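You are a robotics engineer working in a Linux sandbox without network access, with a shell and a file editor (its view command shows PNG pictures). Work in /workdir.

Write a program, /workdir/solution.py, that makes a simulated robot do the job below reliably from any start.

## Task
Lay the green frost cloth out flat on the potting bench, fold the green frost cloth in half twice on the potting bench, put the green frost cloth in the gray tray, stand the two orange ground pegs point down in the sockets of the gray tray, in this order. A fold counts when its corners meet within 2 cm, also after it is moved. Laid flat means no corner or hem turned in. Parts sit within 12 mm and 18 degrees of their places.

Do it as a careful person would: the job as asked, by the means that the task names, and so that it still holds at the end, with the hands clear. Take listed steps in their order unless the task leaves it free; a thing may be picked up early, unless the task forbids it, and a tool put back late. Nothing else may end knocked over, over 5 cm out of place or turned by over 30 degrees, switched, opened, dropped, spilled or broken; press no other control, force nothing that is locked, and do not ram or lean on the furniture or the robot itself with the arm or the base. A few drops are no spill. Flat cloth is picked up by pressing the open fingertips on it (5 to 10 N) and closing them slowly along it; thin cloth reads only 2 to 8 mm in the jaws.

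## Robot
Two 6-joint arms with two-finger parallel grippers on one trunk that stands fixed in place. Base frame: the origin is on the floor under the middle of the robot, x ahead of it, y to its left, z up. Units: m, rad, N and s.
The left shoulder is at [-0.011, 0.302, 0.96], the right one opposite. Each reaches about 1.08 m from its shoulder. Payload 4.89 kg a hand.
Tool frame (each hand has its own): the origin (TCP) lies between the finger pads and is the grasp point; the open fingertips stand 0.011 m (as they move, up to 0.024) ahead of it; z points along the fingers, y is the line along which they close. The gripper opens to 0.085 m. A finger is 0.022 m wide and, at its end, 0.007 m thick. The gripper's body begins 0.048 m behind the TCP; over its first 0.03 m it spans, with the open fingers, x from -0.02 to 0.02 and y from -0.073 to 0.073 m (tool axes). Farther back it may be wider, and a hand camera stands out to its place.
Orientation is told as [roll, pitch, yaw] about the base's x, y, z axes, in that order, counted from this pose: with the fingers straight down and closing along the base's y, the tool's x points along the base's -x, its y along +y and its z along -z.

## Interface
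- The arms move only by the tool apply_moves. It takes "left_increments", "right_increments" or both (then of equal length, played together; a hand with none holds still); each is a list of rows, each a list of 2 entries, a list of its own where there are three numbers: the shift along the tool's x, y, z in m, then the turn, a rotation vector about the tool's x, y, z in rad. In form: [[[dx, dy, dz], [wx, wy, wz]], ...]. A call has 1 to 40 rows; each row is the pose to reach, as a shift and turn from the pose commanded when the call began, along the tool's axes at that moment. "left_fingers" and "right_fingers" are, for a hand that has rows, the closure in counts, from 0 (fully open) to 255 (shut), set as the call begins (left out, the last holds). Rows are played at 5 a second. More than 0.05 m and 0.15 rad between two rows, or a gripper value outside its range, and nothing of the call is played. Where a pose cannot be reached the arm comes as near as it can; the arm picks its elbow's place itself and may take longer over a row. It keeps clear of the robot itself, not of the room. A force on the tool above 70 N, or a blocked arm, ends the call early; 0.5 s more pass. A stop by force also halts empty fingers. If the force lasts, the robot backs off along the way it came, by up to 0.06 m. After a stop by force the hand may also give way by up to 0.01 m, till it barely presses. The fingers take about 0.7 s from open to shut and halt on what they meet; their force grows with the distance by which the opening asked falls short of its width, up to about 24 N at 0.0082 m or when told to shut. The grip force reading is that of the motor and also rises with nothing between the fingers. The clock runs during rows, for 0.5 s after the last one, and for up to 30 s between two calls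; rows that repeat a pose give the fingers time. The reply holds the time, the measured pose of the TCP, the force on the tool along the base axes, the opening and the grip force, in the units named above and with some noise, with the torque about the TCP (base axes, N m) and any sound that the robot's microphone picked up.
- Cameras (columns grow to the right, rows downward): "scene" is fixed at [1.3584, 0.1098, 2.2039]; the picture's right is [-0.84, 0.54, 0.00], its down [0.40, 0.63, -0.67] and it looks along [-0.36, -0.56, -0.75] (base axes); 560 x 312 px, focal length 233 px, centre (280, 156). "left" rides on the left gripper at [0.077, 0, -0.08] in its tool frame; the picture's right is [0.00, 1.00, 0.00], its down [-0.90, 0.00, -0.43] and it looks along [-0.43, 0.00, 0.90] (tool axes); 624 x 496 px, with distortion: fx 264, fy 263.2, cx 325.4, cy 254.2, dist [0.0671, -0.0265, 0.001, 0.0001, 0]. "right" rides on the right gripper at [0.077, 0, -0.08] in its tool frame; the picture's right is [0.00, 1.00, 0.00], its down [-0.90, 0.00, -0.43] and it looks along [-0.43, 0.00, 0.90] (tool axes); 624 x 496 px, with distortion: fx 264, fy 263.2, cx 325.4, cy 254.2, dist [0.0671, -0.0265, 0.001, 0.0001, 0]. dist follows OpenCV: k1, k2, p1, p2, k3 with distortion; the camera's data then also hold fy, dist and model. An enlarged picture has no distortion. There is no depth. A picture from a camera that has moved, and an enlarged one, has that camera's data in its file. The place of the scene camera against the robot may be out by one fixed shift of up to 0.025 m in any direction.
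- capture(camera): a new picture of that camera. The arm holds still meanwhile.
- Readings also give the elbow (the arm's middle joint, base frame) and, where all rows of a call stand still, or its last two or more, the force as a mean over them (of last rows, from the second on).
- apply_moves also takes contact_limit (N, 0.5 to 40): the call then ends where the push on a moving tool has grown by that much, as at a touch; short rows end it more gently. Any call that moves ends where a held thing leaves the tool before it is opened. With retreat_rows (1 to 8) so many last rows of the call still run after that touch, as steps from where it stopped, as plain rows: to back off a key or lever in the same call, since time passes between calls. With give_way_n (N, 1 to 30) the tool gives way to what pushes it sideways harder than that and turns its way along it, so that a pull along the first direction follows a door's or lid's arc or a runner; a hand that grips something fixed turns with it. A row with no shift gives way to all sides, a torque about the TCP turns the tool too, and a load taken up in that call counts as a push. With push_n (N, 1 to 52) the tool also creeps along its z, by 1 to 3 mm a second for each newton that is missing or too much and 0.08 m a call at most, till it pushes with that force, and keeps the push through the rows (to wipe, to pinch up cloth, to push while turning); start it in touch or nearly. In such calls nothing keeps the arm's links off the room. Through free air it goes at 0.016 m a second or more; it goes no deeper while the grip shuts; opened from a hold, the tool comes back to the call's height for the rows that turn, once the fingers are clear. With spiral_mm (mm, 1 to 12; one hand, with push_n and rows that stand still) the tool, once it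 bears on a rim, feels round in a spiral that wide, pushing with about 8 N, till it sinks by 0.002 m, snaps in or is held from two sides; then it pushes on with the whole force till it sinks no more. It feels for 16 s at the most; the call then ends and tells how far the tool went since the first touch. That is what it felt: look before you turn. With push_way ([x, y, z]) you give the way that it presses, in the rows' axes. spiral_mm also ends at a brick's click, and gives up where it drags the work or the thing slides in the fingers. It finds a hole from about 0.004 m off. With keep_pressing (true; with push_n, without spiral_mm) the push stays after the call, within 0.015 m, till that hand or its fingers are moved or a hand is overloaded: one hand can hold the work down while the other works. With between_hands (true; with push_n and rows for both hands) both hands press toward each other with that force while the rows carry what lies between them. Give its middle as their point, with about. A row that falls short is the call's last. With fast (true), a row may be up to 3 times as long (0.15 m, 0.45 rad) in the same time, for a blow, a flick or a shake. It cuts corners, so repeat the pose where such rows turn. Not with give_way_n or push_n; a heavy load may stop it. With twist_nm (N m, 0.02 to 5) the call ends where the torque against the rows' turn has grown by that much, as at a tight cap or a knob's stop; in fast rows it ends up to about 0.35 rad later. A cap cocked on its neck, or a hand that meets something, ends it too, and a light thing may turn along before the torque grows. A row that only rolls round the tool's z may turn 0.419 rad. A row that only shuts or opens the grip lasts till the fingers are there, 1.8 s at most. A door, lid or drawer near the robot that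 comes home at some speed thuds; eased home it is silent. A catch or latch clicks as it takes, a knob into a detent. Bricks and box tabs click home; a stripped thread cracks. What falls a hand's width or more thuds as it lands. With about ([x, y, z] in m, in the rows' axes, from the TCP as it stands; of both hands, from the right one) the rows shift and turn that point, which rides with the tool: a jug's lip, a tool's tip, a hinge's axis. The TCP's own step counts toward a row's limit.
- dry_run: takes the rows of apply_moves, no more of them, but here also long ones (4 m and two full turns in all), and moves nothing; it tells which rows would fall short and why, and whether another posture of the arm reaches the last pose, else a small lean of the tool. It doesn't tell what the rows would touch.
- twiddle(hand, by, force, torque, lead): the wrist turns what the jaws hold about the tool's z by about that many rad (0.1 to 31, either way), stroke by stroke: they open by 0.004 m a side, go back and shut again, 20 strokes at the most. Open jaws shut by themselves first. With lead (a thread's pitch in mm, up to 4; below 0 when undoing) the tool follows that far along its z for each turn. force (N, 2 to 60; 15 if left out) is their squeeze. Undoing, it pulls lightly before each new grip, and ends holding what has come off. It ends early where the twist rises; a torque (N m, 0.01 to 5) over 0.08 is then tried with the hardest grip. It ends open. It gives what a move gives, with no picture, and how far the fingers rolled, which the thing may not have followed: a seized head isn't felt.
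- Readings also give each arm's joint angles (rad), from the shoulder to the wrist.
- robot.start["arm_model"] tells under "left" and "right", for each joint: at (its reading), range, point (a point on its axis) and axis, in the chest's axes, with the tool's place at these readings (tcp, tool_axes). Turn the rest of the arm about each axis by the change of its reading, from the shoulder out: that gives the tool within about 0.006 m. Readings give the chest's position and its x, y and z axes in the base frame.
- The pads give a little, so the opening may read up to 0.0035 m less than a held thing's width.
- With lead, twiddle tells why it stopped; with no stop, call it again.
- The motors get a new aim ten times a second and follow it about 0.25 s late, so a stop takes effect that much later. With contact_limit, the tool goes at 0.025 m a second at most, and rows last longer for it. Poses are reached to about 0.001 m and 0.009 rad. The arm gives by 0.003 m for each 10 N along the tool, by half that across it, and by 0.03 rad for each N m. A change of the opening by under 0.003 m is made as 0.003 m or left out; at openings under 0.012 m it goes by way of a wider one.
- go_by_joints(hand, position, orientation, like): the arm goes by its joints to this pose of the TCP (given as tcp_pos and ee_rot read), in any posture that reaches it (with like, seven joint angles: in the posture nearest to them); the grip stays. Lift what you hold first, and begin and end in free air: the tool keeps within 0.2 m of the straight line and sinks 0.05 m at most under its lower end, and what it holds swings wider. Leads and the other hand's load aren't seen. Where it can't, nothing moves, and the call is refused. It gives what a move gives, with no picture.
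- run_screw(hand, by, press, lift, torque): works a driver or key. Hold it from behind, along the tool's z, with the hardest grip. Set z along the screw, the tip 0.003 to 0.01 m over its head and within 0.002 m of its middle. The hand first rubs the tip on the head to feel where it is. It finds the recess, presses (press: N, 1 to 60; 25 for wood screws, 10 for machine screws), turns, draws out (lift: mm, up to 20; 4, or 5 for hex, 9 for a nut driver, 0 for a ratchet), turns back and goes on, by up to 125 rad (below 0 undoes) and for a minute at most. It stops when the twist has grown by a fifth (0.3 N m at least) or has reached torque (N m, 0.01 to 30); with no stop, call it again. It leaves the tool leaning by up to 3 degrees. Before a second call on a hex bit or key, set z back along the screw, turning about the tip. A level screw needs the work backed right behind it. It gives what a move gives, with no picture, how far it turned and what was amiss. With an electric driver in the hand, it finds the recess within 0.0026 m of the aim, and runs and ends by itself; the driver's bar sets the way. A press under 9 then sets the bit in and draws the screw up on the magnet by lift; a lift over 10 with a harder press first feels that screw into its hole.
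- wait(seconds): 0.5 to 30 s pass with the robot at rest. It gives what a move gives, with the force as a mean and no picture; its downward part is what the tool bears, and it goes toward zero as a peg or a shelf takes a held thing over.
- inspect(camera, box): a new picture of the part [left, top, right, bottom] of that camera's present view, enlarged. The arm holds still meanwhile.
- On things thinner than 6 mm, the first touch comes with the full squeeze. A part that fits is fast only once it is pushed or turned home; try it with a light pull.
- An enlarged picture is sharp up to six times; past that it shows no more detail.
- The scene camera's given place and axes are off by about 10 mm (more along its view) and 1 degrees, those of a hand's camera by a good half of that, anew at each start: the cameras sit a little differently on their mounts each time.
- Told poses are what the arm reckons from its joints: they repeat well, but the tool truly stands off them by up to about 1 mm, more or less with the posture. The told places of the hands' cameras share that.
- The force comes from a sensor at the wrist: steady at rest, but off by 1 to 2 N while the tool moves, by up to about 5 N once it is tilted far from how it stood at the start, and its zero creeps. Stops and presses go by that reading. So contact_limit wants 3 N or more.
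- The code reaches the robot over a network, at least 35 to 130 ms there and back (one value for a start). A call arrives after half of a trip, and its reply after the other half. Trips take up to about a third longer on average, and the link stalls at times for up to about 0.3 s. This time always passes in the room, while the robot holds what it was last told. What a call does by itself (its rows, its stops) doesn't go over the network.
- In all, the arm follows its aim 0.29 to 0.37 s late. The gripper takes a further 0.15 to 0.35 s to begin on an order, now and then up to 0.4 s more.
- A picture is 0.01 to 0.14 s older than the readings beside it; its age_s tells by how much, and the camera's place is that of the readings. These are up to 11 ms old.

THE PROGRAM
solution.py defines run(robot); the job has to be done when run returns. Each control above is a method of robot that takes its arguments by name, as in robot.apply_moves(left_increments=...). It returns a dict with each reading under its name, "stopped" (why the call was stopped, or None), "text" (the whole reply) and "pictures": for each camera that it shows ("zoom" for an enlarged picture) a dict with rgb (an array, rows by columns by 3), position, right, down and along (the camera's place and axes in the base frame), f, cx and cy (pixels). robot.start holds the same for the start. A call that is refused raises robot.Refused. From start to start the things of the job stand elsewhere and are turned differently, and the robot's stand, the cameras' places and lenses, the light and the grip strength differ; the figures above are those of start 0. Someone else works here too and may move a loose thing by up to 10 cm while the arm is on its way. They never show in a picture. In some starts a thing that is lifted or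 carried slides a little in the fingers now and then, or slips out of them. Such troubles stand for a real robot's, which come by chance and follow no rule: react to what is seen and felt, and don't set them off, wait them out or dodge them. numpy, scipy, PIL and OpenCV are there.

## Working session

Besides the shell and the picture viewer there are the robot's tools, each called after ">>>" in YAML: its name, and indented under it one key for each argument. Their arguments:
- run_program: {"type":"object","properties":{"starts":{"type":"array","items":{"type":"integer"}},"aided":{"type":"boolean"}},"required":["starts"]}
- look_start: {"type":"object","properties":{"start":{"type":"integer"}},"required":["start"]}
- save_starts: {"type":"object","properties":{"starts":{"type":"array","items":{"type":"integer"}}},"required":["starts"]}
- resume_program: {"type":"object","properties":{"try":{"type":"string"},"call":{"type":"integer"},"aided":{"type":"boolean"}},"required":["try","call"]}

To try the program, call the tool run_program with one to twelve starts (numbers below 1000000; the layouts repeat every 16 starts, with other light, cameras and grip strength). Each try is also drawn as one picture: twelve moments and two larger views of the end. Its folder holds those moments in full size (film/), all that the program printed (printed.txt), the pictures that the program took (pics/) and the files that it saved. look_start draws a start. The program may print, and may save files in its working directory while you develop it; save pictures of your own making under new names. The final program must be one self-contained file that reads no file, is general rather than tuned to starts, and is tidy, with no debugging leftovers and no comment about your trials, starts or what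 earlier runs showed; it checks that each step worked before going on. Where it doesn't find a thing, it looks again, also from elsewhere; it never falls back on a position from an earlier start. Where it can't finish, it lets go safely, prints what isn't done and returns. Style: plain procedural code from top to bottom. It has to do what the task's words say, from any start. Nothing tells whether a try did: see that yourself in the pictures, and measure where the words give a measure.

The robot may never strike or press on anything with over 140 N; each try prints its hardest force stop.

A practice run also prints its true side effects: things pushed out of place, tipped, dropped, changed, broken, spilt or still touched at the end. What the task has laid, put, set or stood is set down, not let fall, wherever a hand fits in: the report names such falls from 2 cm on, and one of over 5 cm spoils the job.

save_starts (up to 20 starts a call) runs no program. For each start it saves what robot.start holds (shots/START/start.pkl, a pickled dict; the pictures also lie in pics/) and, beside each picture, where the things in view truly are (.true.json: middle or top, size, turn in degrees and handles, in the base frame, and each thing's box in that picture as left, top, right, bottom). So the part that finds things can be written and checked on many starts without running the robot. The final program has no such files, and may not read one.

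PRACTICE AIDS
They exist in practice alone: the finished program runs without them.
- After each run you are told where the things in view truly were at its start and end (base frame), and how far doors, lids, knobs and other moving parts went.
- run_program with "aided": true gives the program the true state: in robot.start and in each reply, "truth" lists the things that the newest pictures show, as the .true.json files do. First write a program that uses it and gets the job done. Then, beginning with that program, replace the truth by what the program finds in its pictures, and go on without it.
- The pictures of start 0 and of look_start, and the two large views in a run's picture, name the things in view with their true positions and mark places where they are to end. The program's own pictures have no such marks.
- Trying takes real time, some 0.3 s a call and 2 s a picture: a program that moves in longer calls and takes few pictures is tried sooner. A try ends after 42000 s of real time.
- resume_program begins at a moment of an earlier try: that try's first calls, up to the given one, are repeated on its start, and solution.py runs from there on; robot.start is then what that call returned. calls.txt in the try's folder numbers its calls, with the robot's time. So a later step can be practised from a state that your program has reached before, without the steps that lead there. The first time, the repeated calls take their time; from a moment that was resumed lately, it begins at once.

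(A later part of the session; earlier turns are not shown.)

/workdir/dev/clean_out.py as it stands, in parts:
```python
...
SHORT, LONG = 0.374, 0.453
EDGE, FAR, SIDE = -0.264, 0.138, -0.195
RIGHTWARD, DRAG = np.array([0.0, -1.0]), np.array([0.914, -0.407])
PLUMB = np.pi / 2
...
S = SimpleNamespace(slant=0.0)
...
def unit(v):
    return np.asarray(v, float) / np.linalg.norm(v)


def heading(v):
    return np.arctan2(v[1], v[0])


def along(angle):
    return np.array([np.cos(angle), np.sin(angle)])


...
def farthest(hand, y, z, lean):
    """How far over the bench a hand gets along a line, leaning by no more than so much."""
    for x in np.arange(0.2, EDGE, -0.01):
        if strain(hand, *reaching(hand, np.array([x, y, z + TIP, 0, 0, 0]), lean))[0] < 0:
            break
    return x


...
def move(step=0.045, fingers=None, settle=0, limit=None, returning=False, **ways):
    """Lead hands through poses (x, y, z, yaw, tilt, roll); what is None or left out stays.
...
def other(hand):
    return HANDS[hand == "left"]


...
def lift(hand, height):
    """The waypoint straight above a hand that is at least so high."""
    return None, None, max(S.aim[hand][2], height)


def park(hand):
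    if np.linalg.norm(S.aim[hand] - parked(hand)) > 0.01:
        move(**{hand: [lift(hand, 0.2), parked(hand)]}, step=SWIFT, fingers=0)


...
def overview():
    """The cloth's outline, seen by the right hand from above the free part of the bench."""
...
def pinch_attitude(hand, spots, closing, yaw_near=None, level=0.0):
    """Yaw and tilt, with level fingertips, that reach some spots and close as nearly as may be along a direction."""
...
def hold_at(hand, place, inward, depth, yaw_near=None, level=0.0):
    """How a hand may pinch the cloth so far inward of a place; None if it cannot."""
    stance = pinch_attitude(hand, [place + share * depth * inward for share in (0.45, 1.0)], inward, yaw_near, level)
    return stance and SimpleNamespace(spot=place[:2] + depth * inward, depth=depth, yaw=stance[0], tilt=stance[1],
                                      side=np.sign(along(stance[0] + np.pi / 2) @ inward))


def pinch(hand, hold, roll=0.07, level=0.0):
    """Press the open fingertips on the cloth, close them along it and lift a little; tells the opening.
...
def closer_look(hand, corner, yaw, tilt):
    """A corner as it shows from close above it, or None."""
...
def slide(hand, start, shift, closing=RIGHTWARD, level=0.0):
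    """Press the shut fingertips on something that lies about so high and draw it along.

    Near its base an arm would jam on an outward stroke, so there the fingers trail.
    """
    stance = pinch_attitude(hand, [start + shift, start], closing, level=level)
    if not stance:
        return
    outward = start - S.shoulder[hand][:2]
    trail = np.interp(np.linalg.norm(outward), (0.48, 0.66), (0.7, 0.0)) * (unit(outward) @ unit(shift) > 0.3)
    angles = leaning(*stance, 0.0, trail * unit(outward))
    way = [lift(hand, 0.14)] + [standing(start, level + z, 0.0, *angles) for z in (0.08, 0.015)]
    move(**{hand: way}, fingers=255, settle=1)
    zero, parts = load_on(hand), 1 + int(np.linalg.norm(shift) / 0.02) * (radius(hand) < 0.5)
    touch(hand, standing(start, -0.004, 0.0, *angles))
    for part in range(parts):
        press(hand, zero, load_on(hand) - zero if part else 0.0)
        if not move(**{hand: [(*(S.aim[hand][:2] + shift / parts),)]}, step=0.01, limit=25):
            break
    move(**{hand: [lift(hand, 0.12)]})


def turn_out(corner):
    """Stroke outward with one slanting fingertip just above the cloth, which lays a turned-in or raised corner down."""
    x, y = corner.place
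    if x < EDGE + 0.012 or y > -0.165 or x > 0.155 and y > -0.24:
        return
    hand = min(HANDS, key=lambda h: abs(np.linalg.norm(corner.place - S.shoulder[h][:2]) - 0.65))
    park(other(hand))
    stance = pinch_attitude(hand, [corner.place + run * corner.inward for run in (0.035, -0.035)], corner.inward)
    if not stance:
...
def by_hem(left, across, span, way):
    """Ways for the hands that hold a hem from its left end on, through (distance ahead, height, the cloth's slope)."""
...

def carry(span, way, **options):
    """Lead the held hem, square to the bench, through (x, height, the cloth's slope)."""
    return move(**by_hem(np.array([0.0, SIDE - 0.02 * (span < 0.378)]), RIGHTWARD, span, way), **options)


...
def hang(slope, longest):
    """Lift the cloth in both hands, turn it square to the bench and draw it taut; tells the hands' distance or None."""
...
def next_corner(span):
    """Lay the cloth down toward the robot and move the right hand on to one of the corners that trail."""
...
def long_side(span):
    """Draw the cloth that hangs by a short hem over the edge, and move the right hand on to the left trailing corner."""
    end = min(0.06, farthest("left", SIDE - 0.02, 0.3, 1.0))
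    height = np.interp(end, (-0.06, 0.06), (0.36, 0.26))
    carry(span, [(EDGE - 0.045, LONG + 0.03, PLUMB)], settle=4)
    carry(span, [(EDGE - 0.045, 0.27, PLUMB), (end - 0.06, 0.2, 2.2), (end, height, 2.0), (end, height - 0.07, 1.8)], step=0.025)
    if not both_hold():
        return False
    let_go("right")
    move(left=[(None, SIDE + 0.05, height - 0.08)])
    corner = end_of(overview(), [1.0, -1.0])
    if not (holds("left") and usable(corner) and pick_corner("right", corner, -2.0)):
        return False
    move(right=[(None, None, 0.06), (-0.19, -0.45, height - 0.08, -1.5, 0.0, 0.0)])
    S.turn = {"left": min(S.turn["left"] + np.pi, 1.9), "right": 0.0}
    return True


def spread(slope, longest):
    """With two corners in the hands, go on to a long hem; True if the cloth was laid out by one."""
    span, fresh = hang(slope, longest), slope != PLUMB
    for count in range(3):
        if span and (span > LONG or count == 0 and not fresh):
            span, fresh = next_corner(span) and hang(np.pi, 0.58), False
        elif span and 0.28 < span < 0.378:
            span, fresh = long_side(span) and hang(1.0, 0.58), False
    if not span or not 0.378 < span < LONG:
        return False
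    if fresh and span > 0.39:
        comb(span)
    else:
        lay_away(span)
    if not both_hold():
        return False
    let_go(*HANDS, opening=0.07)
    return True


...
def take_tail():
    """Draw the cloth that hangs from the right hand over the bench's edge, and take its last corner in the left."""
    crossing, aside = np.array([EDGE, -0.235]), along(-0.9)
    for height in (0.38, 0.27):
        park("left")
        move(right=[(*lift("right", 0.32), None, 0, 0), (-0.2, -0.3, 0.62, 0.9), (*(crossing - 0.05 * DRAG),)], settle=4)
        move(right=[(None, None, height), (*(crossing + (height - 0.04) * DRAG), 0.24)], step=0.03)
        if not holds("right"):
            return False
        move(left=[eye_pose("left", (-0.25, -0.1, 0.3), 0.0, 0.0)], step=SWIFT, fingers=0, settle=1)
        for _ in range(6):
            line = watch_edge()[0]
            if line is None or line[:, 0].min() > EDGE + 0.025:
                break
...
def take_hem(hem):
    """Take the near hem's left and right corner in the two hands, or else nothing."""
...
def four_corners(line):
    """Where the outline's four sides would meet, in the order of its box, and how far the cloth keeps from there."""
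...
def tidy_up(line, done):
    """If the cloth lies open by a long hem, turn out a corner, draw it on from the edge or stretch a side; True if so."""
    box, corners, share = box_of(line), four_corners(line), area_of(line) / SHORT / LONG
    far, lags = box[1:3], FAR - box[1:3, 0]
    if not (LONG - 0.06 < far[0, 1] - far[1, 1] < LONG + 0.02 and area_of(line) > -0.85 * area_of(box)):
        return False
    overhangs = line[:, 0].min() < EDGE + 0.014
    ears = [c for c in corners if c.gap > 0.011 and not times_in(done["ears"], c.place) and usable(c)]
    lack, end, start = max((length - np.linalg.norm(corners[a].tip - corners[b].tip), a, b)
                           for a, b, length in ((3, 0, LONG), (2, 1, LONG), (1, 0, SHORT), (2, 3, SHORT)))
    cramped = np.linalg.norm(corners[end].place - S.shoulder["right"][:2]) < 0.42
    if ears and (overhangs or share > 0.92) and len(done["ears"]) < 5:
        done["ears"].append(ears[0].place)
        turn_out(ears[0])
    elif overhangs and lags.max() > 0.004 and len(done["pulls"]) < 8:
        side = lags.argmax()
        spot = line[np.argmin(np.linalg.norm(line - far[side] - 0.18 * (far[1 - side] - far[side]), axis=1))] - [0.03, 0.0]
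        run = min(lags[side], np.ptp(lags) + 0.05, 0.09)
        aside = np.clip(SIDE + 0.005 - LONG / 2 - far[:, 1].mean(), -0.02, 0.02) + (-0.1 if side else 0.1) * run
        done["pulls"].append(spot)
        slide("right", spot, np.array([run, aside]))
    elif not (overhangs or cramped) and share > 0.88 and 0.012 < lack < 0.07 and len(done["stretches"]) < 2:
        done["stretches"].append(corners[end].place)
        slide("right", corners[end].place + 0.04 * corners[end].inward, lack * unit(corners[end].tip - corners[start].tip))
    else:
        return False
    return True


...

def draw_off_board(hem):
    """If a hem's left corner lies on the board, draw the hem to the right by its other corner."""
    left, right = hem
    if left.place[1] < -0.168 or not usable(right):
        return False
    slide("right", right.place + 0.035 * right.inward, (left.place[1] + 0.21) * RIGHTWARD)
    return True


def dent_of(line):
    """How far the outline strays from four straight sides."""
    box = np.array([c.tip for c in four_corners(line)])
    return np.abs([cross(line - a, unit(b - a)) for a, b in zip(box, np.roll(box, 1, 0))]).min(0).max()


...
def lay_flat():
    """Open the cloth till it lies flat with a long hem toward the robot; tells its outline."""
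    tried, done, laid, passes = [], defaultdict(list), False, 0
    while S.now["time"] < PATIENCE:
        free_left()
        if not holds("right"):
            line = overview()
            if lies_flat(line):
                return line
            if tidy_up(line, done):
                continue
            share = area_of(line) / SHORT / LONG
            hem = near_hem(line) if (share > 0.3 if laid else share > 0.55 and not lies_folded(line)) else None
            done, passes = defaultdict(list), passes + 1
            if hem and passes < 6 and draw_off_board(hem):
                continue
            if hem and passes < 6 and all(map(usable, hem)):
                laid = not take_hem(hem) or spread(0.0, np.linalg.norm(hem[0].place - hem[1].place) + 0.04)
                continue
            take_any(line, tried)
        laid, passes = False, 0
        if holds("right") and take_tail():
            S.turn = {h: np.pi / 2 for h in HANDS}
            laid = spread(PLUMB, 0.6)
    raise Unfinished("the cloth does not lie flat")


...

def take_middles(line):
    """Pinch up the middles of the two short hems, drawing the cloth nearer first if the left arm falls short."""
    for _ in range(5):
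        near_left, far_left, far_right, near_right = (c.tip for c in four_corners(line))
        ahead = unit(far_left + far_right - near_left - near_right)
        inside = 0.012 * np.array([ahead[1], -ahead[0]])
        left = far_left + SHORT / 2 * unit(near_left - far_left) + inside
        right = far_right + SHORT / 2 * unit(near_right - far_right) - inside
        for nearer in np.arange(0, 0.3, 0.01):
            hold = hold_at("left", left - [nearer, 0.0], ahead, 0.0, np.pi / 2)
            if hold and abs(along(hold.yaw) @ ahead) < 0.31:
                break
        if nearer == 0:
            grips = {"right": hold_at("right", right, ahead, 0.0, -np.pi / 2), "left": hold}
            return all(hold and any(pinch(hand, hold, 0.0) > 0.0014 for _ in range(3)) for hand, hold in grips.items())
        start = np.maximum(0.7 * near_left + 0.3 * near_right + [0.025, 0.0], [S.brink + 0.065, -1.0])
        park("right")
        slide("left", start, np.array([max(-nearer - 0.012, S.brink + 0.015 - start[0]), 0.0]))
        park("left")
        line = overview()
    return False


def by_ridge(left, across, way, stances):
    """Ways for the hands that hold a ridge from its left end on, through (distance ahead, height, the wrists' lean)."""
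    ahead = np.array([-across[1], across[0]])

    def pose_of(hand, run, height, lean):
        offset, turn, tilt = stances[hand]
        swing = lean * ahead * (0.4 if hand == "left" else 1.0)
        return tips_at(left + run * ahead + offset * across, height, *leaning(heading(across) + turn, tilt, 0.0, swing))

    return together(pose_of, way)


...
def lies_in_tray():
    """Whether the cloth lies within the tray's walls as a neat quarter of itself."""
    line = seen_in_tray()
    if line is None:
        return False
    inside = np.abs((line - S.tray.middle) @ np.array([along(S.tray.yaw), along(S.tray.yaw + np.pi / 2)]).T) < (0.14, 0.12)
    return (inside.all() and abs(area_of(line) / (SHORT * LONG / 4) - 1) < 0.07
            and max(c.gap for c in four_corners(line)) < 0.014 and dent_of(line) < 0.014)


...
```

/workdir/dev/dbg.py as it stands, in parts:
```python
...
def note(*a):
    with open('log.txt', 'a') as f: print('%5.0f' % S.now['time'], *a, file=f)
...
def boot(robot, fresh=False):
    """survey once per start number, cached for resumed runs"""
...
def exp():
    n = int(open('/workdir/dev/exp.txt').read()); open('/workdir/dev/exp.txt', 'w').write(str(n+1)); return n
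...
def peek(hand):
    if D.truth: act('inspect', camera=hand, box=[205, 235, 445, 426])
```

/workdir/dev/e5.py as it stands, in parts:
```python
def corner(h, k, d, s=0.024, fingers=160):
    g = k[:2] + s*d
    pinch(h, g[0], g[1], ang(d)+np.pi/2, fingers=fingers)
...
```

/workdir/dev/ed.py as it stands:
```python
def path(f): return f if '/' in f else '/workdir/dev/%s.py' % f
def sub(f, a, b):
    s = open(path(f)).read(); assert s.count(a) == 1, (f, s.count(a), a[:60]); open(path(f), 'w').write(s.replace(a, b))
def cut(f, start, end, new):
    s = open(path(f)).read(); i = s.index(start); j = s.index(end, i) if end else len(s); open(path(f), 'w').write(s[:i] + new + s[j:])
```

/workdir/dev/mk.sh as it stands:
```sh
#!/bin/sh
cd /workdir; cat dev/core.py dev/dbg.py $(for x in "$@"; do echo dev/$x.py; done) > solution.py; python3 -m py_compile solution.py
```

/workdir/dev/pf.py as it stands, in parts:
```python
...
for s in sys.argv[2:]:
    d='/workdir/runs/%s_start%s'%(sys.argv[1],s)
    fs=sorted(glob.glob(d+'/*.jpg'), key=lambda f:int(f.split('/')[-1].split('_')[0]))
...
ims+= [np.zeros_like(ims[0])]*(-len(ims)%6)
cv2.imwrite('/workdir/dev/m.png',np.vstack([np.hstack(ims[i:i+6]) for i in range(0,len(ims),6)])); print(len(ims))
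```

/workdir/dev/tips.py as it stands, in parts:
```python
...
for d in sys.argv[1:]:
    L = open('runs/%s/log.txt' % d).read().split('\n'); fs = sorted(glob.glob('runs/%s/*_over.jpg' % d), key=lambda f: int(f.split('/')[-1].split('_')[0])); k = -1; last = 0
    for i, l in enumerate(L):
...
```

```bash
cd /workdir; cat > dev/t29.py <<'E'
import glob,re,sys
for d in sorted(glob.glob('/workdir/runs/%s_start*' % sys.argv[1])):
    out=[]
    for l in open(d+'/log.txt'):
        l=l.replace('np.float64','').replace('array',''); w=l.split()
        if len(w)<2: continue
        if w[1]=='area': out.append('A'+w[2][1:] if w[2][0]=='0' else 'A1')
        elif w[1]=='span' and float(w[2])>0.2: out.append('S%d%s'%(float(w[2])*1000, ''.join(re.findall(r"'k(\d) (\d+)'", l) and ['(%s)'%'/'.join(a+(':'+b if int(b)>30 else '') for a,b in re.findall(r"'k(\d) (\d+)'", l))])))
        elif w[1]=='side': m=re.findall(r'-?\d*\.\d+',l); out.append('side(%d,%d,%s)'%(float(m[0])*1000,float(m[1])*1000,m[2]))
        elif w[1]=='tips': out.append('T'+','.join('%d'%(float(x)*1000) for x in re.findall(r'\]\), \((0\.\d+)\)',l)))
        elif w[1]=='tail': out.append('t' if 'None' not in l else 't0')
        elif w[1]=='FLAT': out.append('**FLAT@%s**'%w[0])
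        elif w[1]=='RESULT': out.append('R%s@%s'%(w[2][0],w[0]))
        elif w[1]=='slide': out.append('s')
        elif 'held thing' in l: out.append('x')
        elif 'force on' in l: out.append('F!')
        elif w[1]=='turn': out.append('p')
    s=' '.join(out); s=re.sub(r'(\*\*FLAT@\d+\*\*).*?(R[TF]@\d+)',r'\1 \2',s)
    if d.endswith('49') and sys.argv[1]=='105': s=s[:200]
    print(d[-2:],s)
E
python3 dev/t29.py 105
```

```text
48 A.19 t S494(0:48/2:82) T358,122 S404(0:40/3) A.59 s A.58 S418(1/2) A.84 p A.84 s A.93 s A.95 s A.99 **FLAT@335** RF@509 A.48 s A.50 p A.50 s A.50 x A.16 t S416(0/2:162) T462,160,181 S524(0/2) T298 S307(0/1) side(-138,-137,-0.0) A.14 t S356(3:31/1:183) T387 S407(3:31/0) A.49 s A.51 S423(2:41/1) A.78 p A.79 s A.94 s A.96 s A1 **FLAT@1027** RF@1131 A.95 s A.93 s A.98 s A1 **FLAT@1177** RF@1271 A.95 s A.93 s A.98 **FLAT@1306** RF@1401 x
49 A.27 t S576(1:33/3) T373 S401(1:34/2) A.50 S411(0/3) A.67 s A.75 s A.84 s A.95 s A.95 s A.99 **FLAT@345** RF@409 A1 **FLAT@412** RF@476 A1 **FLAT@479** RF@544 A1 **FLAT@547** RF@611 A1 **FLAT@614** RF
51 A.22 t S499(0/2:91) T389,248 S409(0/3) A.87 s A.87 S428(1/2) A.99 **FLAT@277** RT@512 t S554(3/1) T321 S343(3/2) side(-183,-150,0.7) A.22 t S421(2/0:140) T338 S343(2/1) side(-104,-165,-4.0) A.18 t S509(3/1:54) T330 S335(3/2) side(-183,-161,0.4) A.20 t x A.15 t x S410(1/3:196) T323 S397(1/2) A.55 t S520(0/2:41) T327 S333(0/1) side(-165,-180,-0.0) S375(0/3) side(-114,-212,-4.0) S332(0/1)
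53 A.18 t S501(0/2:94) T378,297 S316(0/1) side(-173,-175,-4.0) S398(0/3) A.99 **FLAT@214** RT@402 x x x A.28 A.23 t S336(0:107/3:100) T166,214 t S556(3/1:33) T275 S322(3/2) side(-205,-198,0.7) x x S399(3/0) A.92 s A.93 t S594(3/1) T409 S415(3/0) A.79 S431(2/1) A1 **FLAT@1032** RT@1218 s
55 A.22 t S536(0/2:86) T510,381,294 S404(0/3) A.78 F! s A.76 S415(1:43/2) A.91 s A.91 s A.90 s A.92 s A.91 s A.90 s A.92 s A.91 s A.90 s A.92 s A.90 s A.88 t S534(0/2:31) T317,380 S331(0/1) side(-177,-177,-3.9) S369(0/3) side(-105,-173,-1.2) x t S560(3/1) T394 S405(3/0) A.76 S421(2/1) A1 **FLAT@830** RT@1048 s
56 A.21 t S582(1/3) T419 S412(1/2) A.74 x S442(3:465/3) A.30 t x S395(0/2:180) T317,239,204 S330(0/1:32) side(95,-111,-1.9) A.17 t S504(0/2:106) T523,336 S332(0/1:37) side(-229,-254,-1.1) S419(0/3) A.96 p A.96 p A.97 A.97 s A.98 **FLAT@699** RT@918 A.19 t S497(0/2:72) T386 S412(0/3) A.85 S414(1/2:44) A.99 **FLAT@1186** RT@1398
57 A.21 t S494(1:41/3:60) T370 S390(1:41/2) A.43 s A.43 S374(0:39/3) side(-76,-111,-0.3) A.19 t S460(0/2:154) T381 S395(0/3) A.51 S420(1/2) A.70 p A.70 s A.80 s A.95 s A1 **FLAT@554** RT@832 t S487(3:77/1:31) T291 x S334(3:66/2) side(-162,-119,-4.0) A.17 t S411(1:51/3:175) T417,224 S439(1:49/2) A.35 s A.35 s A.35 S492(1:73/3) T424 x S463(1:149/2) T436 S473(1:137/3) T375,127
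58 A.26 t x t S481(2/0:55) T322,283 S334(2/3) side(48,-111,-4.0) A.18 t S518(3/1:44) T400 S408(3/0) A.91 s A.89 s A.88 S426(2/1) A1 p A1 **FLAT@507** RF@672 A.19 t S370(2/0:163) T402,310 S422(2/1) A.25 t S492(3:132/1) T410 S440(3:101/0) A.39 t S579(3/1) T402 S408(3/0) A.74 S438(2/1:32) A1 **FLAT@1193** RF@1352 s
59 A.17 t S468(0/2:95) T407,146 S422(0/3) A.53 t x S586(0/2) T389,295 S335(0/1) side(-199,-176,-3.2) S388(0/3) A.61 S387(1/2:47) A.69 S422(0/3) A.99 A.99 S423(1/2) A1 **FLAT@792** RT@1042
61 A.16 t S495(1/3:137) T414 S414(1/2) A.75 S425(0/3) A.99 **FLAT@244** RT@448 t S381(2/0:31) T164 t S346(1/3:175) T399,345 S331(1/0) side(-179,-143,-0.3) A.23 t S407(3/1:124) T291,141 S321(3/2) side(-149,-138,1.2) A.20 t S396(2/0:180) T395 S406(2/1) A.94 p A.99 p A.99 s A.99 A.99 s A.96 s A.94 A.94 s A.98 p A.98 **FLAT@1048** RT@1275
62 A.15 t S521(1/3:97) T427 S417(1/2) A.76 S424(0/3) A.99 **FLAT@240** RT@434 A.18 t S404(0:32/2:83) T318 S278(0:33/1:62) t S503(3/1:56) T338 S330(3/2) side(-195,-168,0.2) x S413(3/0) A.70 s A.69 S426(2/1) A.98 **FLAT@828** RT@1021 s
63 A.21 t S588(1/3) T417 S424(1/2) A.79 s A.80 F! F! s A.79 F! F! s A.79 S409(0/3) A1 p A1 **FLAT@339** RT@560 t x S543(2/2:549) A.19 t S506(1/3:114) T346 S353(1/0) side(-189,-147,0.7) A.22 t S407(2/3:209) T531,335 S575(2/0) T331 S329(2/3) side(-174,-177,-3.1) S402(2/1) A.69 S358(3/0:48) side(-157,-178,-0.3) x x x S365(3/2) side(-200,-228,-0.8) S395(3/0:98) A.32 S285(2:100/1:41) side(-118,-141,-0.6) A.19 t S363(1:64/0:150) T370 S376(1:66/2) side(-105,-132,0.6)
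```

```bash
cd /workdir; cat > dev/pic.py <<'E'
"""pic.py RUN regex offset cols height starts...: the picture saved last before (or offset after) each log line that matches"""
import glob,re,cv2,sys,numpy as np
run,pat,off,cols,H=sys.argv[1],sys.argv[2],int(sys.argv[3]),int(sys.argv[4]),int(sys.argv[5]); ims=[]
for s in sys.argv[6:]:
    d='/workdir/runs/%s_start%s'%(run,s)
    fs=sorted(glob.glob(d+'/*_over.jpg'), key=lambda f:int(f.split('/')[-1].split('_')[0])); k=-1
    for l in open(d+'/log.txt'):
        if re.match(r' *\d+ over open',l): k+=1
        if re.search(pat,l) and 0<=k+off<len(fs):
            im=cv2.imread(fs[k+off]); im=cv2.resize(im,(H*6//5,H),interpolation=cv2.INTER_AREA); cv2.putText(im,'%s t%s'%(s,l.split()[0]),(3,13),0,.45,(0,255,255)); ims.append(im)
n=len(ims); ims+=[np.zeros_like(ims[0])]*(-len(ims)%cols)
cv2.imwrite('/workdir/dev/m.png',np.vstack([np.hstack(ims[i:i+cols]) for i in range(0,len(ims),cols)])); print(n)
E
python3 dev/pic.py 105 '^ *\d+ side ' 0 6 220 51 53 55 56 57 58 61 62 63 48 59
```

```text
25
```

View /workdir/dev/m.png

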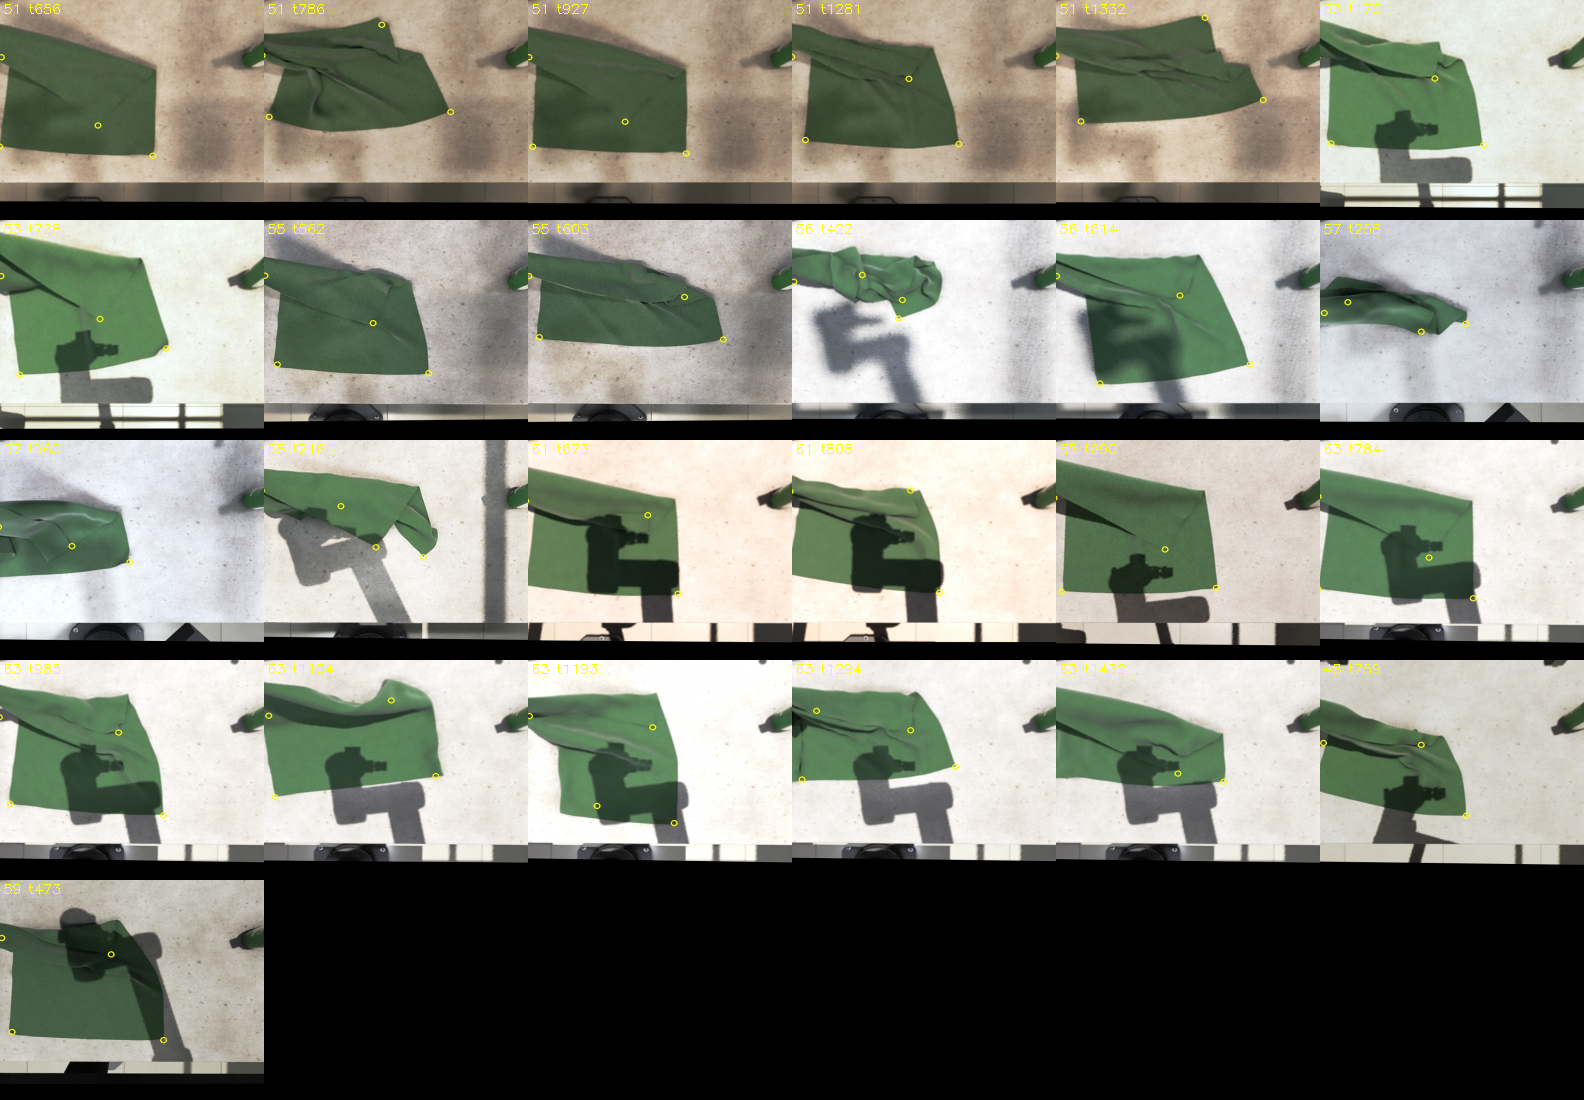

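```bash
cd /workdir; grep -E 'slide|STOP|area' runs/105_start63/log.txt | sed -n 2,14p | cut -c1-210; grep -E 'slide|STOP|area' runs/105_start55/log.txt | sed -n 2,30p | cut -c1-170; python3 dev/pic.py 105 '^ *(1[5-9]\d|2\d\d|3\d\d) area' 0 7 180 55 63
```

```text
  182 area 0.79
  190    slide [-0.181 -0.579] [ 0.    -0.053] [-0. -0.  0.] [1.2, -0.4, 1.5] p3 p4
  194 area 0.80
  201   STOP stopped in row 1 (right hand): the force on the tool passed its limit at 80 N (the readings are from after the
  204   STOP stopped in row 1 (right hand): the force on the tool passed its limit at 80 N (the readings are from after the
  208    slide [-0.181 -0.578] [ 0.    -0.053] [ 0. -0.  0.] [0.8, -0.9, 1.5] p3 p31 p-1 p1 p1 p-1 p5 p8
  212 area 0.79
  221   STOP stopped in row 1 (right hand): the force on the tool passed its limit at 86 N (the readings are from after the
  224   STOP stopped in row 1 (right hand): the force on the tool passed its limit at 81 N (the readings are from after the
  228    slide [-0.181 -0.593] [ 0.    -0.043] [-0. -0.  0.] [0.6, 1.6, 4.2] p8 p3 p1 p3 p-3 p2 p6
  231 area 0.79
  328 area 1.00 gaps [10, 3, 17, 4] dent 12 T 1.0
  339 area 1.00 gaps [8, 3, 7, 5] dent 6 T 1.0
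  193 area 0.78
  202   STOP stopped in row 1 (right hand): the force on the tool passed its limit at 84 N (the readings are from after the
  207    slide [-0.201 -0.586] [ 0.    -0.056] [-0. -0.  0.] [-0.2, 3.9, 5.8] p2 p3 p5 p4
  211 area 0.76
  298 area 0.91 gaps [7, 6, 8, 4] dent 40 T 0.92
  307    slide [ 0.124 -0.214] [ 0.036 -0.005] [-0.   0.1  0. ] [-4.2, 0.5, 7.8] p4 p7
  311 area 0.91 gaps [8, 4, 7, 4] dent 41 T 0.91
  320    slide [ 0.159 -0.222] [ 0.036 -0.008] [0.  0.2 0. ] [-4.3, 0.9, 7.6] p3 p6
  324 area 0.90 gaps [10, 3, 7, 4] dent 46 T 0.9
  338    slide [-0.188 -0.533] [ 0.   -0.08] [ 0. -0.  0.] [-0.3, 4.5, 8.1] p6 p7
  342 area 0.92 gaps [7, 3, 8, 5] dent 31 T 0.92
  351    slide [ 0.135 -0.243] [ 0.038 -0.004] [-0.   0.1  0. ] [-4.6, 0.2, 8.8] p3 p7
  355 area 0.91 gaps [7, 2, 5, 6] dent 37 T 0.91
  365    slide [ 0.171 -0.25 ] [ 0.037 -0.006] [0.  0.2 0. ] [-3.8, 0.8, 6.8] p3 p7
  369 area 0.90 gaps [7, 2, 6, 6] dent 43 T 0.91
  380    slide [-0.175 -0.566] [ 0.    -0.057] [ 0. -0.  0.] [-1.1, 3.0, 5.1] p5
  383 area 0.92 gaps [7, 2, 6, 6] dent 29 T 0.92
  393    slide [ 0.162 -0.266] [ 0.037 -0.005] [-0.   0.1  0. ] [-4.9, 0.2, 7.1] p3 p6
  397 area 0.91 gaps [7, 2, 6, 6] dent 39 T 0.91
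  406    slide [ 0.198 -0.275] [ 0.035 -0.008] [ 0.   0.2 -0. ] [-4.2, 0.7, 5.3] p4 p6
  410 area 0.90 gaps [7, 13, 6, 6] dent 38 T 0.91
  420    slide [-0.163 -0.577] [ 0.    -0.044] [ 0. -0.  0.] [-0.6, 3.5, 5.3] p5
  424 area 0.92 gaps [7, 2, 4, 5] dent 29 T 0.92
  434    slide [ 0.198 -0.288] [ 0.037 -0.008] [-0.   0.2  0. ] [-4.5, 0.4, 6.4] p2 p6
  438 area 0.90 gaps [7, 14, 6, 6] dent 39 T 0.91
  448    slide [ 0.221 -0.3  ] [ 0.036 -0.01 ] [-0.   0.3  0. ] [-4.0, 1.2, 6.5] p4 p7
  452 area 0.88 gaps [6, 30, 5, 6] dent 29 T 0.91
  628   STOP stopped in row 17 (left hand): the held thing left the tool; the commanded pose is now the measured one
  753 area 0.76
16
```

View /workdir/dev/m.png

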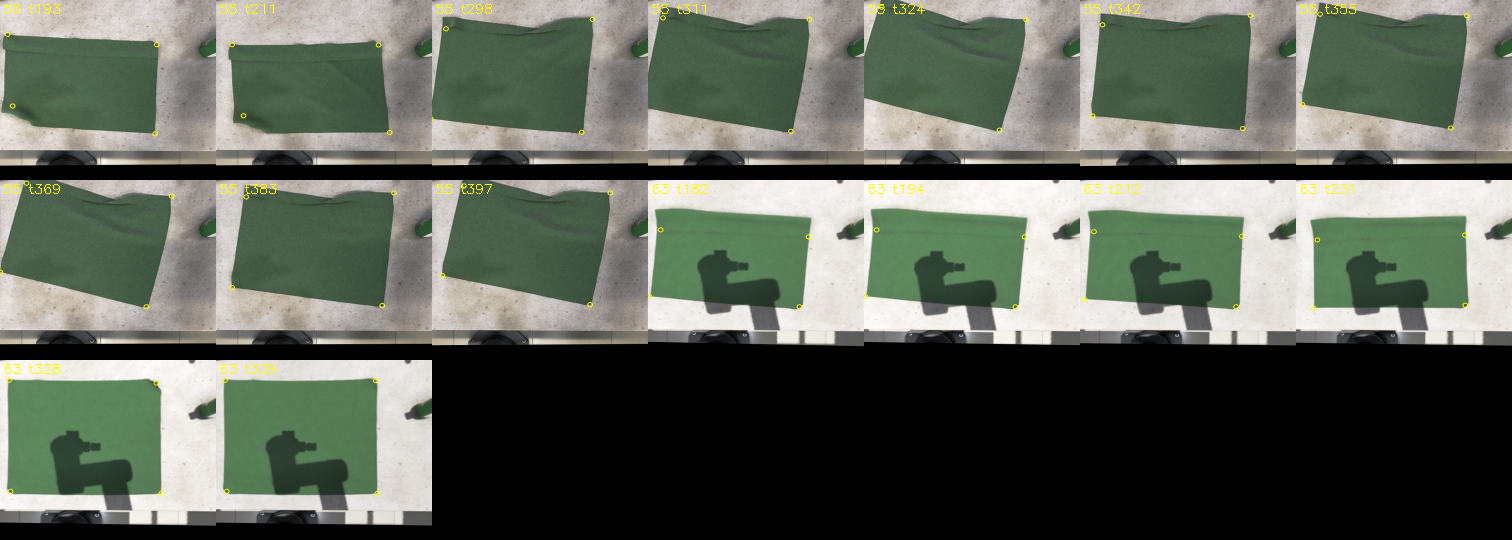

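```bash
cd /workdir; sed -n '/^[0-9]* 19[4-9]\./,/^[0-9]* 21[0-9]\./p' runs/105_start63/calls.txt | head -30 | tr '\n' ';'; grep -m2 'force on the tool' runs/105_start63/log.txt | cut -c1-420; grep -n "^def act" -A12 dev/dbg.py | cut -c1-220
```

```text
106 197.0 s apply_moves;107 198.7 s apply_moves;108 199.6 s apply_moves;109 200.5 s apply_moves;110 201.4 s apply_moves;111 202.3 s apply_moves;112 203.3 s apply_moves;113 204.1 s apply_moves;114 205.1 s apply_moves;115 206.5 s apply_moves;116 207.4 s apply_moves;117 208.2 s apply_moves;118 209.5 s apply_moves;119 211.8 s apply_moves;  201   STOP stopped in row 1 (right hand): the force on the tool passed its limit at 80 N (the readings are from after the
  204   STOP stopped in row 1 (right hand): the force on the tool passed its limit at 80 N (the readings are from after the
11:def act(name, **args):
12-    r = _act(name, **args)
13-    for x in r.get('truth') or []:
14-        if x['name'] == 'green frost cloth': D.truth = x
15-    if r.get('stopped') and 'as much as was asked' not in r['stopped']: note('  STOP', r['stopped'][:110])
16-    D.text = r.get('text', '')
17-    return r
18-_move = move
19-def move(*a, **k):
20-    ok = _move(*a, **k)
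21-    if not ok and not S.now['stopped']: note('  SHORT', {h: (tool(h)[0].round(2), np.array(k[h][-1])) for h in HANDS if h in k}, [l for l in D.text.split('\n') if 'row' in l or 'reach' in l][:2])
22-    return ok
23-def ks():
```

```bash
cd /workdir; cat > /tmp/e2.py <<'E'
import sys; sys.path.insert(0,'dev')
from ed import *
sub('flat', '''    """Press the shut fingertips on something that lies about so high and draw it along.

    Near its base an arm would jam on an outward stroke, so there the fingers trail.
    """
    stance = pinch_attitude(hand, [start + shift, start], closing, level=level)
    if not stance:
        return
''', '''    """Press the shut fingertips on something that lies about so high and draw it along; False if out of reach.

    Near its base an arm would jam on an outward stroke, so there the fingers trail.
    """
    park(other(hand))
    stance = pinch_attitude(hand, [start + shift, start], closing, level=level)
    if not stance:
        return False
''')
sub('flat', '''    move(**{hand: [lift(hand, 0.12)]})


def turn_out''', '''    move(**{hand: [lift(hand, 0.12)]})
    return True


def draw(start, shift):
    """Slide the cloth with the right hand, or with the left one where the right arm is cramped; True if done."""
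    room = np.linalg.norm(start - S.shoulder["right"][:2])
    return room < 0.52 and slide("left", start, shift) or room > 0.42 and slide("right", start, shift)


def turn_out''')
sub('flat', '''    cramped = np.linalg.norm(corners[end].place - S.shoulder["right"][:2]) < 0.42
''', '')
sub('flat', 'slide("right", spot, np.array([run, aside]))', 'draw(spot, np.array([run, aside]))')
sub('flat', '''elif not (overhangs or cramped) and share > 0.88 and 0.012 < lack < 0.07 and len(done["stretches"]) < 2:''',
 '''elif not overhangs and lags.min() > -0.04 and share > 0.88 and 0.012 < lack < 0.07 and len(done["stretches"]) < 2:''')
sub('flat', 'slide("right", corners[end].place + 0.04 * corners[end].inward, lack', 'draw(corners[end].place + 0.04 * corners[end].inward, lack')
cut('flat', 'def draw_off_board', 'def dent_of', '''def draw_off_board(line, corner):
    """If the near left corner lies on the board, draw it to the right by the hem beside it; True if so."""
    spot = line[np.argmin(np.linalg.norm(line - [corner.place[0], -0.225], axis=1))] + [0.028, 0.0]
    return corner.place[1] > -0.168 and spot[0] > EDGE and draw(spot, (corner.place[1] + 0.2) * RIGHTWARD)


''')
sub('flat', '''            done, passes = defaultdict(list), passes + 1
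            if hem and passes < 6 and draw_off_board(hem):
                continue
            if hem and passes < 6 and all(map(usable, hem)):
                laid = not take_hem(hem) or spread(0.0, np.linalg.norm(hem[0].place - hem[1].place) + 0.04)
''', '''            passes += 1
            if hem and passes < 6 and draw_off_board(line, hem[0]):
                continue
            done = defaultdict(list)
            if hem and passes < 6 and all(map(usable, hem)):
                laid = not take_hem(hem) or spread(0.0, LONG + 0.02)
''')
sub('flat', '''    end = min(0.06, farthest("left", SIDE - 0.02, 0.3, 1.0))
    height = np.interp(end, (-0.06, 0.06), (0.36, 0.26))
    carry(span, [(EDGE - 0.045, LONG + 0.03, PLUMB)], settle=4)
    carry(span, [(EDGE - 0.045, 0.27, PLUMB), (end - 0.06, 0.2, 2.2), (end, height, 2.0), (end, height - 0.07, 1.8)], step=0.025)
''', '''    side = SIDE - 0.08
    end = min(0.06, farthest("left", side, 0.3, 1.0))
    height = np.interp(end, (-0.06, 0.06), (0.36, 0.26))
    carry(span, [(EDGE - 0.045, LONG + 0.03, PLUMB)], side, settle=4)
    carry(span, [(EDGE - 0.045, 0.27, PLUMB), (end - 0.06, 0.2, 2.2), (end, height, 2.0), (end, height - 0.07, 1.8)], side, step=0.025)
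''')
sub('flat', "move(left=[(None, SIDE + 0.05, height - 0.08)])", "move(left=[(None, side + 0.07, height - 0.08)])")
sub('flat', "(-0.19, -0.45, height - 0.08, -1.5, 0.0, 0.0)", "(-0.19, -0.48, height - 0.08, -1.5, 0.0, 0.0)")
sub('flat', '''def carry(span, way, **options):
    """Lead the held hem, square to the bench, through (x, height, the cloth's slope)."""
    return move(**by_hem(np.array([0.0, SIDE - 0.02 * (span < 0.378)]), RIGHTWARD, span, way), **options)''',
'''def carry(span, way, side=SIDE, **options):
    """Lead the held hem, square to the bench and with its left end on a line, through (x, height, the cloth's slope)."""
    return move(**by_hem(np.array([0.0, side - 0.02 * (span < 0.378)]), RIGHTWARD, span, way), **options)''')
sub('flat', "    side = SIDE - 0.08\n    end = min(0.06, farthest(\"left\", side, 0.3, 1.0))", "    side = SIDE - 0.06\n    end = min(0.06, farthest(\"left\", side - 0.02, 0.3, 1.0))")
sub('flat', "(None, side + 0.07, height - 0.08)", "(None, side + 0.05, height - 0.08)")
sub('flat', '''    span, fresh = hang(slope, longest), slope != PLUMB
    for count in range(3):
        if span and (span > LONG or count == 0 and not fresh):
            span, fresh = next_corner(span) and hang(np.pi, 0.58), False
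        elif span and 0.28 < span < 0.378:
            span, fresh = long_side(span) and hang(1.0, 0.58), False
    if not span or not 0.378 < span < LONG:
''', '''    span, fresh, least = hang(slope, longest), slope != PLUMB, 0.378
    for count in range(3):
        if span and (span > LONG or count == 0 and not fresh):
            span, fresh = next_corner(span) and hang(np.pi, 0.58), False
        elif span and 0.28 < span < least:
            span, fresh, least = long_side(span) and hang(1.0, 0.58), False, 0.355
    if not span or not least < span < LONG:
''')
cut('fold', 'def take_middles', 'def by_ridge', '''def tent_at(hand, spot, ahead):
    """How a hand may pinch up a ridge across a direction, with its fingertips' lowest edge on a spot; None if it cannot."""
    yaw_near = heading(ahead) + (np.pi / 2 if hand == "left" else -np.pi / 2)
    hold = hold_at(hand, spot, ahead, 0.0, yaw_near)
    hold = hold and hold_at(hand, spot + np.clip(0.04 * hold.tilt, -0.009, 0.009) * along(hold.yaw), ahead, 0.0, yaw_near)
    return hold if hold and abs(along(hold.yaw) @ ahead) < 0.31 else None


def take_middle(hand, middle, inward, ahead):
    """Pinch up a hem's middle, farther inward with each try."""
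    holds = (tent_at(hand, middle + inset * inward, ahead) for inset in (0.012, 0.017, 0.022))
    return any(hold and pinch(hand, hold, 0.0) > 0.0014 for hold in holds)


def take_middles():
    """Pinch up the middles of the two short hems, drawing the cloth nearer first if the left arm falls short."""
    for _ in range(7):
        park("left")
        near_left, far_left, far_right, near_right = (c.tip for c in four_corners(overview()))
        ahead = unit(far_left + far_right - near_left - near_right)
        across = np.array([ahead[1], -ahead[0]])
        left = far_left + SHORT / 2 * unit(near_left - far_left)
        right = far_right + SHORT / 2 * unit(near_right - far_right)
        nearer = next((run for run in np.arange(0, 0.3, 0.01) if tent_at("left", left + 0.012 * across - [run, 0.0], ahead)), 0.3)
        if nearer == 0:
            return take_middle("right", right, -across, ahead) and take_middle("left", left, across, ahead)
        for share in (0.3, 0.22, 0.14):
            start = np.maximum(near_left + share * (near_right - near_left) + [0.025, 0.0], [S.brink + 0.065, -1.0])
            if slide("left", start, np.array([max(-nearer - 0.018, S.brink + 0.015 - start[0]), 0.0])):
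                break
    return False


''')
sub('fold', '''    park("left")
    if not take_middles(overview()):''', '''    if not take_middles():''')
sub('fold', "< (0.14, 0.12)", "< (0.15, 0.13)")
E
python3 /tmp/e2.py; grep -h -A7 "scooped 0.002" runs/091_start42/log.txt runs/0[78]*_start26/log.txt runs/0[78]*_start10/log.txt 2>/dev/null| grep "pinch right" | cut -c1-80; grep -nE "^[0-9]+ 63[0-9]\." runs/105_start58/calls.txt; grep -E "^ *607 FOLD" runs/105_start58/log.txt; grep -E "^[0-9]+ 3(59|6[0-3])\." runs/105_start48/calls.txt; grep -E "^[0-9]+ 37[4-8]\." runs/105_start49/calls.txt; cat dev/x30.py | head -30
```

```text
 1428    pinch right 0.012 0.0 k2 169 p4
 1438    pinch right 0.012 0.0 k2 166 p4
 1451    pinch right 0.016 0.0016 k2 157 p4
  469    pinch right 0.018 0.0023 k2 150
310:310 630.9 s apply_moves
311:311 631.8 s apply_moves
312:312 633.3 s apply_moves
313:313 634.4 s apply_moves
314:314 634.6 s inspect
315:315 637.3 s apply_moves
316:316 637.3 s inspect
  607 FOLD box [[-305,-212],[-121,-205],[-102,-660],[-287,-673]] sides [185. 455. 185. 462.] gaps [11, 4, 4, 4] dent 7 area 0.499
179 359.5 s apply_moves
180 361.9 s apply_moves
181 362.0 s inspect
194 374.7 s apply_moves
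195 377.3 s apply_moves
196 377.4 s inspect


def run(robot):
    boot(robot); e = exp(); V = eval(open('/workdir/dev/variants.txt').read())[e]; hand = V.get('hand', 'left')
    park(other(hand))
    act('inspect', camera='scene', box=[0, 0, 560, 312])
    K = ks(); c = K[np.argmax(K[:, :2] @ [-1, 1])]; c = np.array([S.brink - 0.018, c[1]])
    idx = [i for i in np.argsort(K[:, 2]) if np.linalg.norm(K[i, :2] - c) < 0.07]
    move(**{hand: [lift(hand, 0.12), (*c, 0.125, 0.0, 0.0, 0.0)]}, step=SWIFT, fingers=0, settle=1)
    view = zoom(hand, c, 0.07, cell=0.0005)
    line = outline_of(view, green_of(view) * (view.x < S.brink + 0.012))
    inset = V.get('inset', INSET if len(idx) == 2 else 0.02)
    spot = np.array([S.brink - V.get('out', 0.011), line[:, 1].max() - inset])
    slant, way, wide = V.get('slant', 0.9), along(V.get('skew', 0.0) - np.pi / 4), V.get('wide', 0.07)
    def log(tag):
        act('inspect', camera=hand, box=[205, 235, 445, 426])
        p, a = tool(hand); o = S.now[hand + '_opening']
        end = p + ahead_at(o) * a[:, 2] - o / 2 * np.sign(a[2, 1]) * a[:, 1]
        f = lambda q: '(%.0f,%.0f,%.0f)' % (1000 * (S.brink - q[0]), 1000 * (q[1] - spot[1]), 1000 * q[2])
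        note(tag, 'end', f(end), ' '.join('k%d%s' % (i, f(ks()[i])) for i in idx))
    def pose(back, side, height, *more):
        way = along(V.get('skew', 0.0) + sum(more[:-1]) - np.pi / 4)
        return scooping([S.brink - 0.003 + 0.011 * way[1], spot[1] + side] - back * way, height, more[-1], way, slant)
    note('V', e); log('start')
    move(**{hand: [pose(0.035, f[1], z, *f[3:], wide) for f in [np.array(V['path'][0][0]) / 1000] for z in (0.05, -0.002)]}, fingers=counts(wide))
    opening = wide
    for st in V['path']:
        if isinstance(st, float):
            opening = st; grip([hand], counts(st), rows=1)
        else:
```

```bash
cd /workdir; python3 - <<'E'
import sys; sys.path.insert(0,'dev')
from ed import *
sub('fold', '''    holds = (tent_at(hand, middle + inset * inward, ahead) for inset in (0.012, 0.017, 0.022))
    return any(hold and pinch(hand, hold, 0.0) > 0.0014 for hold in holds)''', '''    grips = (tent_at(hand, middle + inset * inward, ahead) for inset in (0.012, 0.017, 0.022))
    return any(hold and pinch(hand, hold, 0.0) > 0.0014 for hold in grips)''')
E
cat > dev/x31.py <<'E'


def run(robot):
    boot(robot); e = exp(); depth, roll, *more = eval(open('/workdir/dev/variants.txt').read())[e]
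    corner = SimpleNamespace(place=np.array([-0.121, -0.205]), inward=unit([-1, -1]))
    hold = hold_at("right", corner.place, corner.inward, 0.018, -0.8)
    corner = closer_look("right", corner, hold.yaw, hold.tilt)
    lengthwise, crosswise = (along(heading(corner.inward) + turn) for turn in (np.pi / 4, -np.pi / 4))
    hold = hold_at("right", corner.place + 0.014 * lengthwise, crosswise, depth, -1.5)
    o = pinch("right", hold, roll)
    peek('right')
    move(right=[(None, None, 0.07)], settle=1); peek('right')
    print('V', depth, roll, 'opening', o, S.now['right_opening'], D.f, hold.spot.round(3), corner.place.round(3))
    note('V', depth, roll, 'opening', o, S.now['right_opening'], D.f, hold.spot.round(3), corner.place.round(3))
E
echo "[(0.012,0.035),(0.016,0.035),(0.02,0.07),(0.012,0.01),(0.02,0.03),(0.012,0.05)]" > dev/variants.txt; echo 0 > dev/exp.txt; dev/mk.sh flat fold x31
```

```text
(no output)
```

>>> resume_program:
  try: "105_start58"
  call: 314
  aided: true

```text
start 58: the program ran to its end; ended at 647 s after 10 calls; force stops 0; side effects: frost cloth is still touched; picture: runs/106_start58/film.png
truly, at the start (base frame, m): green frost cloth middle [0.573, -0.053, 0.821], its own corners [[0.549, 0.065, 0.801], [0.452, -0.025, 0.818], [0.618, -0.193, 0.809], [0.622, -0.045, 0.819]], 26% lying open; potting bench top [0.96, 0.51, 0.8], turned -90.0 degrees; gray tray top [0.714, 0.35, 0.817], turned -90.0 degrees; orange ground peg middle [0.487, 0.418, 0.82], turned 180.0 degrees; orange ground peg middle [0.487, 0.282, 0.82], turned 0.0 degrees; frost kit board middle [0.662, 0.35, 0.806], turned -90.0 degrees; gray tray middle [0.701, 0.35, 0.838], turned -90.0 degrees; small spray bottle trigger middle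 [0.78, -0.464, 0.98], turned to -0.0 degrees (shut 0.0, open 20.0); small spray bottle middle [0.77, -0.435, 0.912], turned 110.0 degrees
truly, at the end (base frame, m): green frost cloth middle [0.501, -0.082, 0.808], its own corners [[0.428, -0.313, 0.802], [0.424, -0.312, 0.801], [0.41, 0.131, 0.831], [0.407, 0.128, 0.832]], 49% lying open; potting bench top [0.96, 0.51, 0.8], turned -90.0 degrees; gray tray top [0.714, 0.35, 0.817], turned -90.0 degrees; orange ground peg middle [0.487, 0.418, 0.82], turned 180.0 degrees; orange ground peg middle [0.487, 0.282, 0.82], turned 0.0 degrees; frost kit board middle [0.662, 0.35, 0.806], turned -90.0 degrees; gray tray middle [0.701, 0.35, 0.838], turned -90.0 degrees
truly, parts that move: small spray bottle trigger turns from 0 (shut) to 20 (open) degrees: -0 at the start, -0 to -0 on the way, -0 at the end
V 0.012 0.035 opening 0.0024 0.0024 ['p4', 'p8'] [-0.139 -0.217] [-0.126 -0.203]
```

```bash
cd /workdir; cat dev/exp.txt; tail -3 runs/106_start58/log.txt | cut -c1-200; diff <(cat dev/core.py dev/dbg.py dev/flat.py dev/fold.py dev/x31.py) solution.py && echo same
```

```text
1  646    pinch right 0.012 0.0024 k2 164 p4 p8
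  647 V 0.012 0.035 opening 0.0024 0.0024 ['p4', 'p8'] [-0.139 -0.217] [-0.126 -0.203]
same
```

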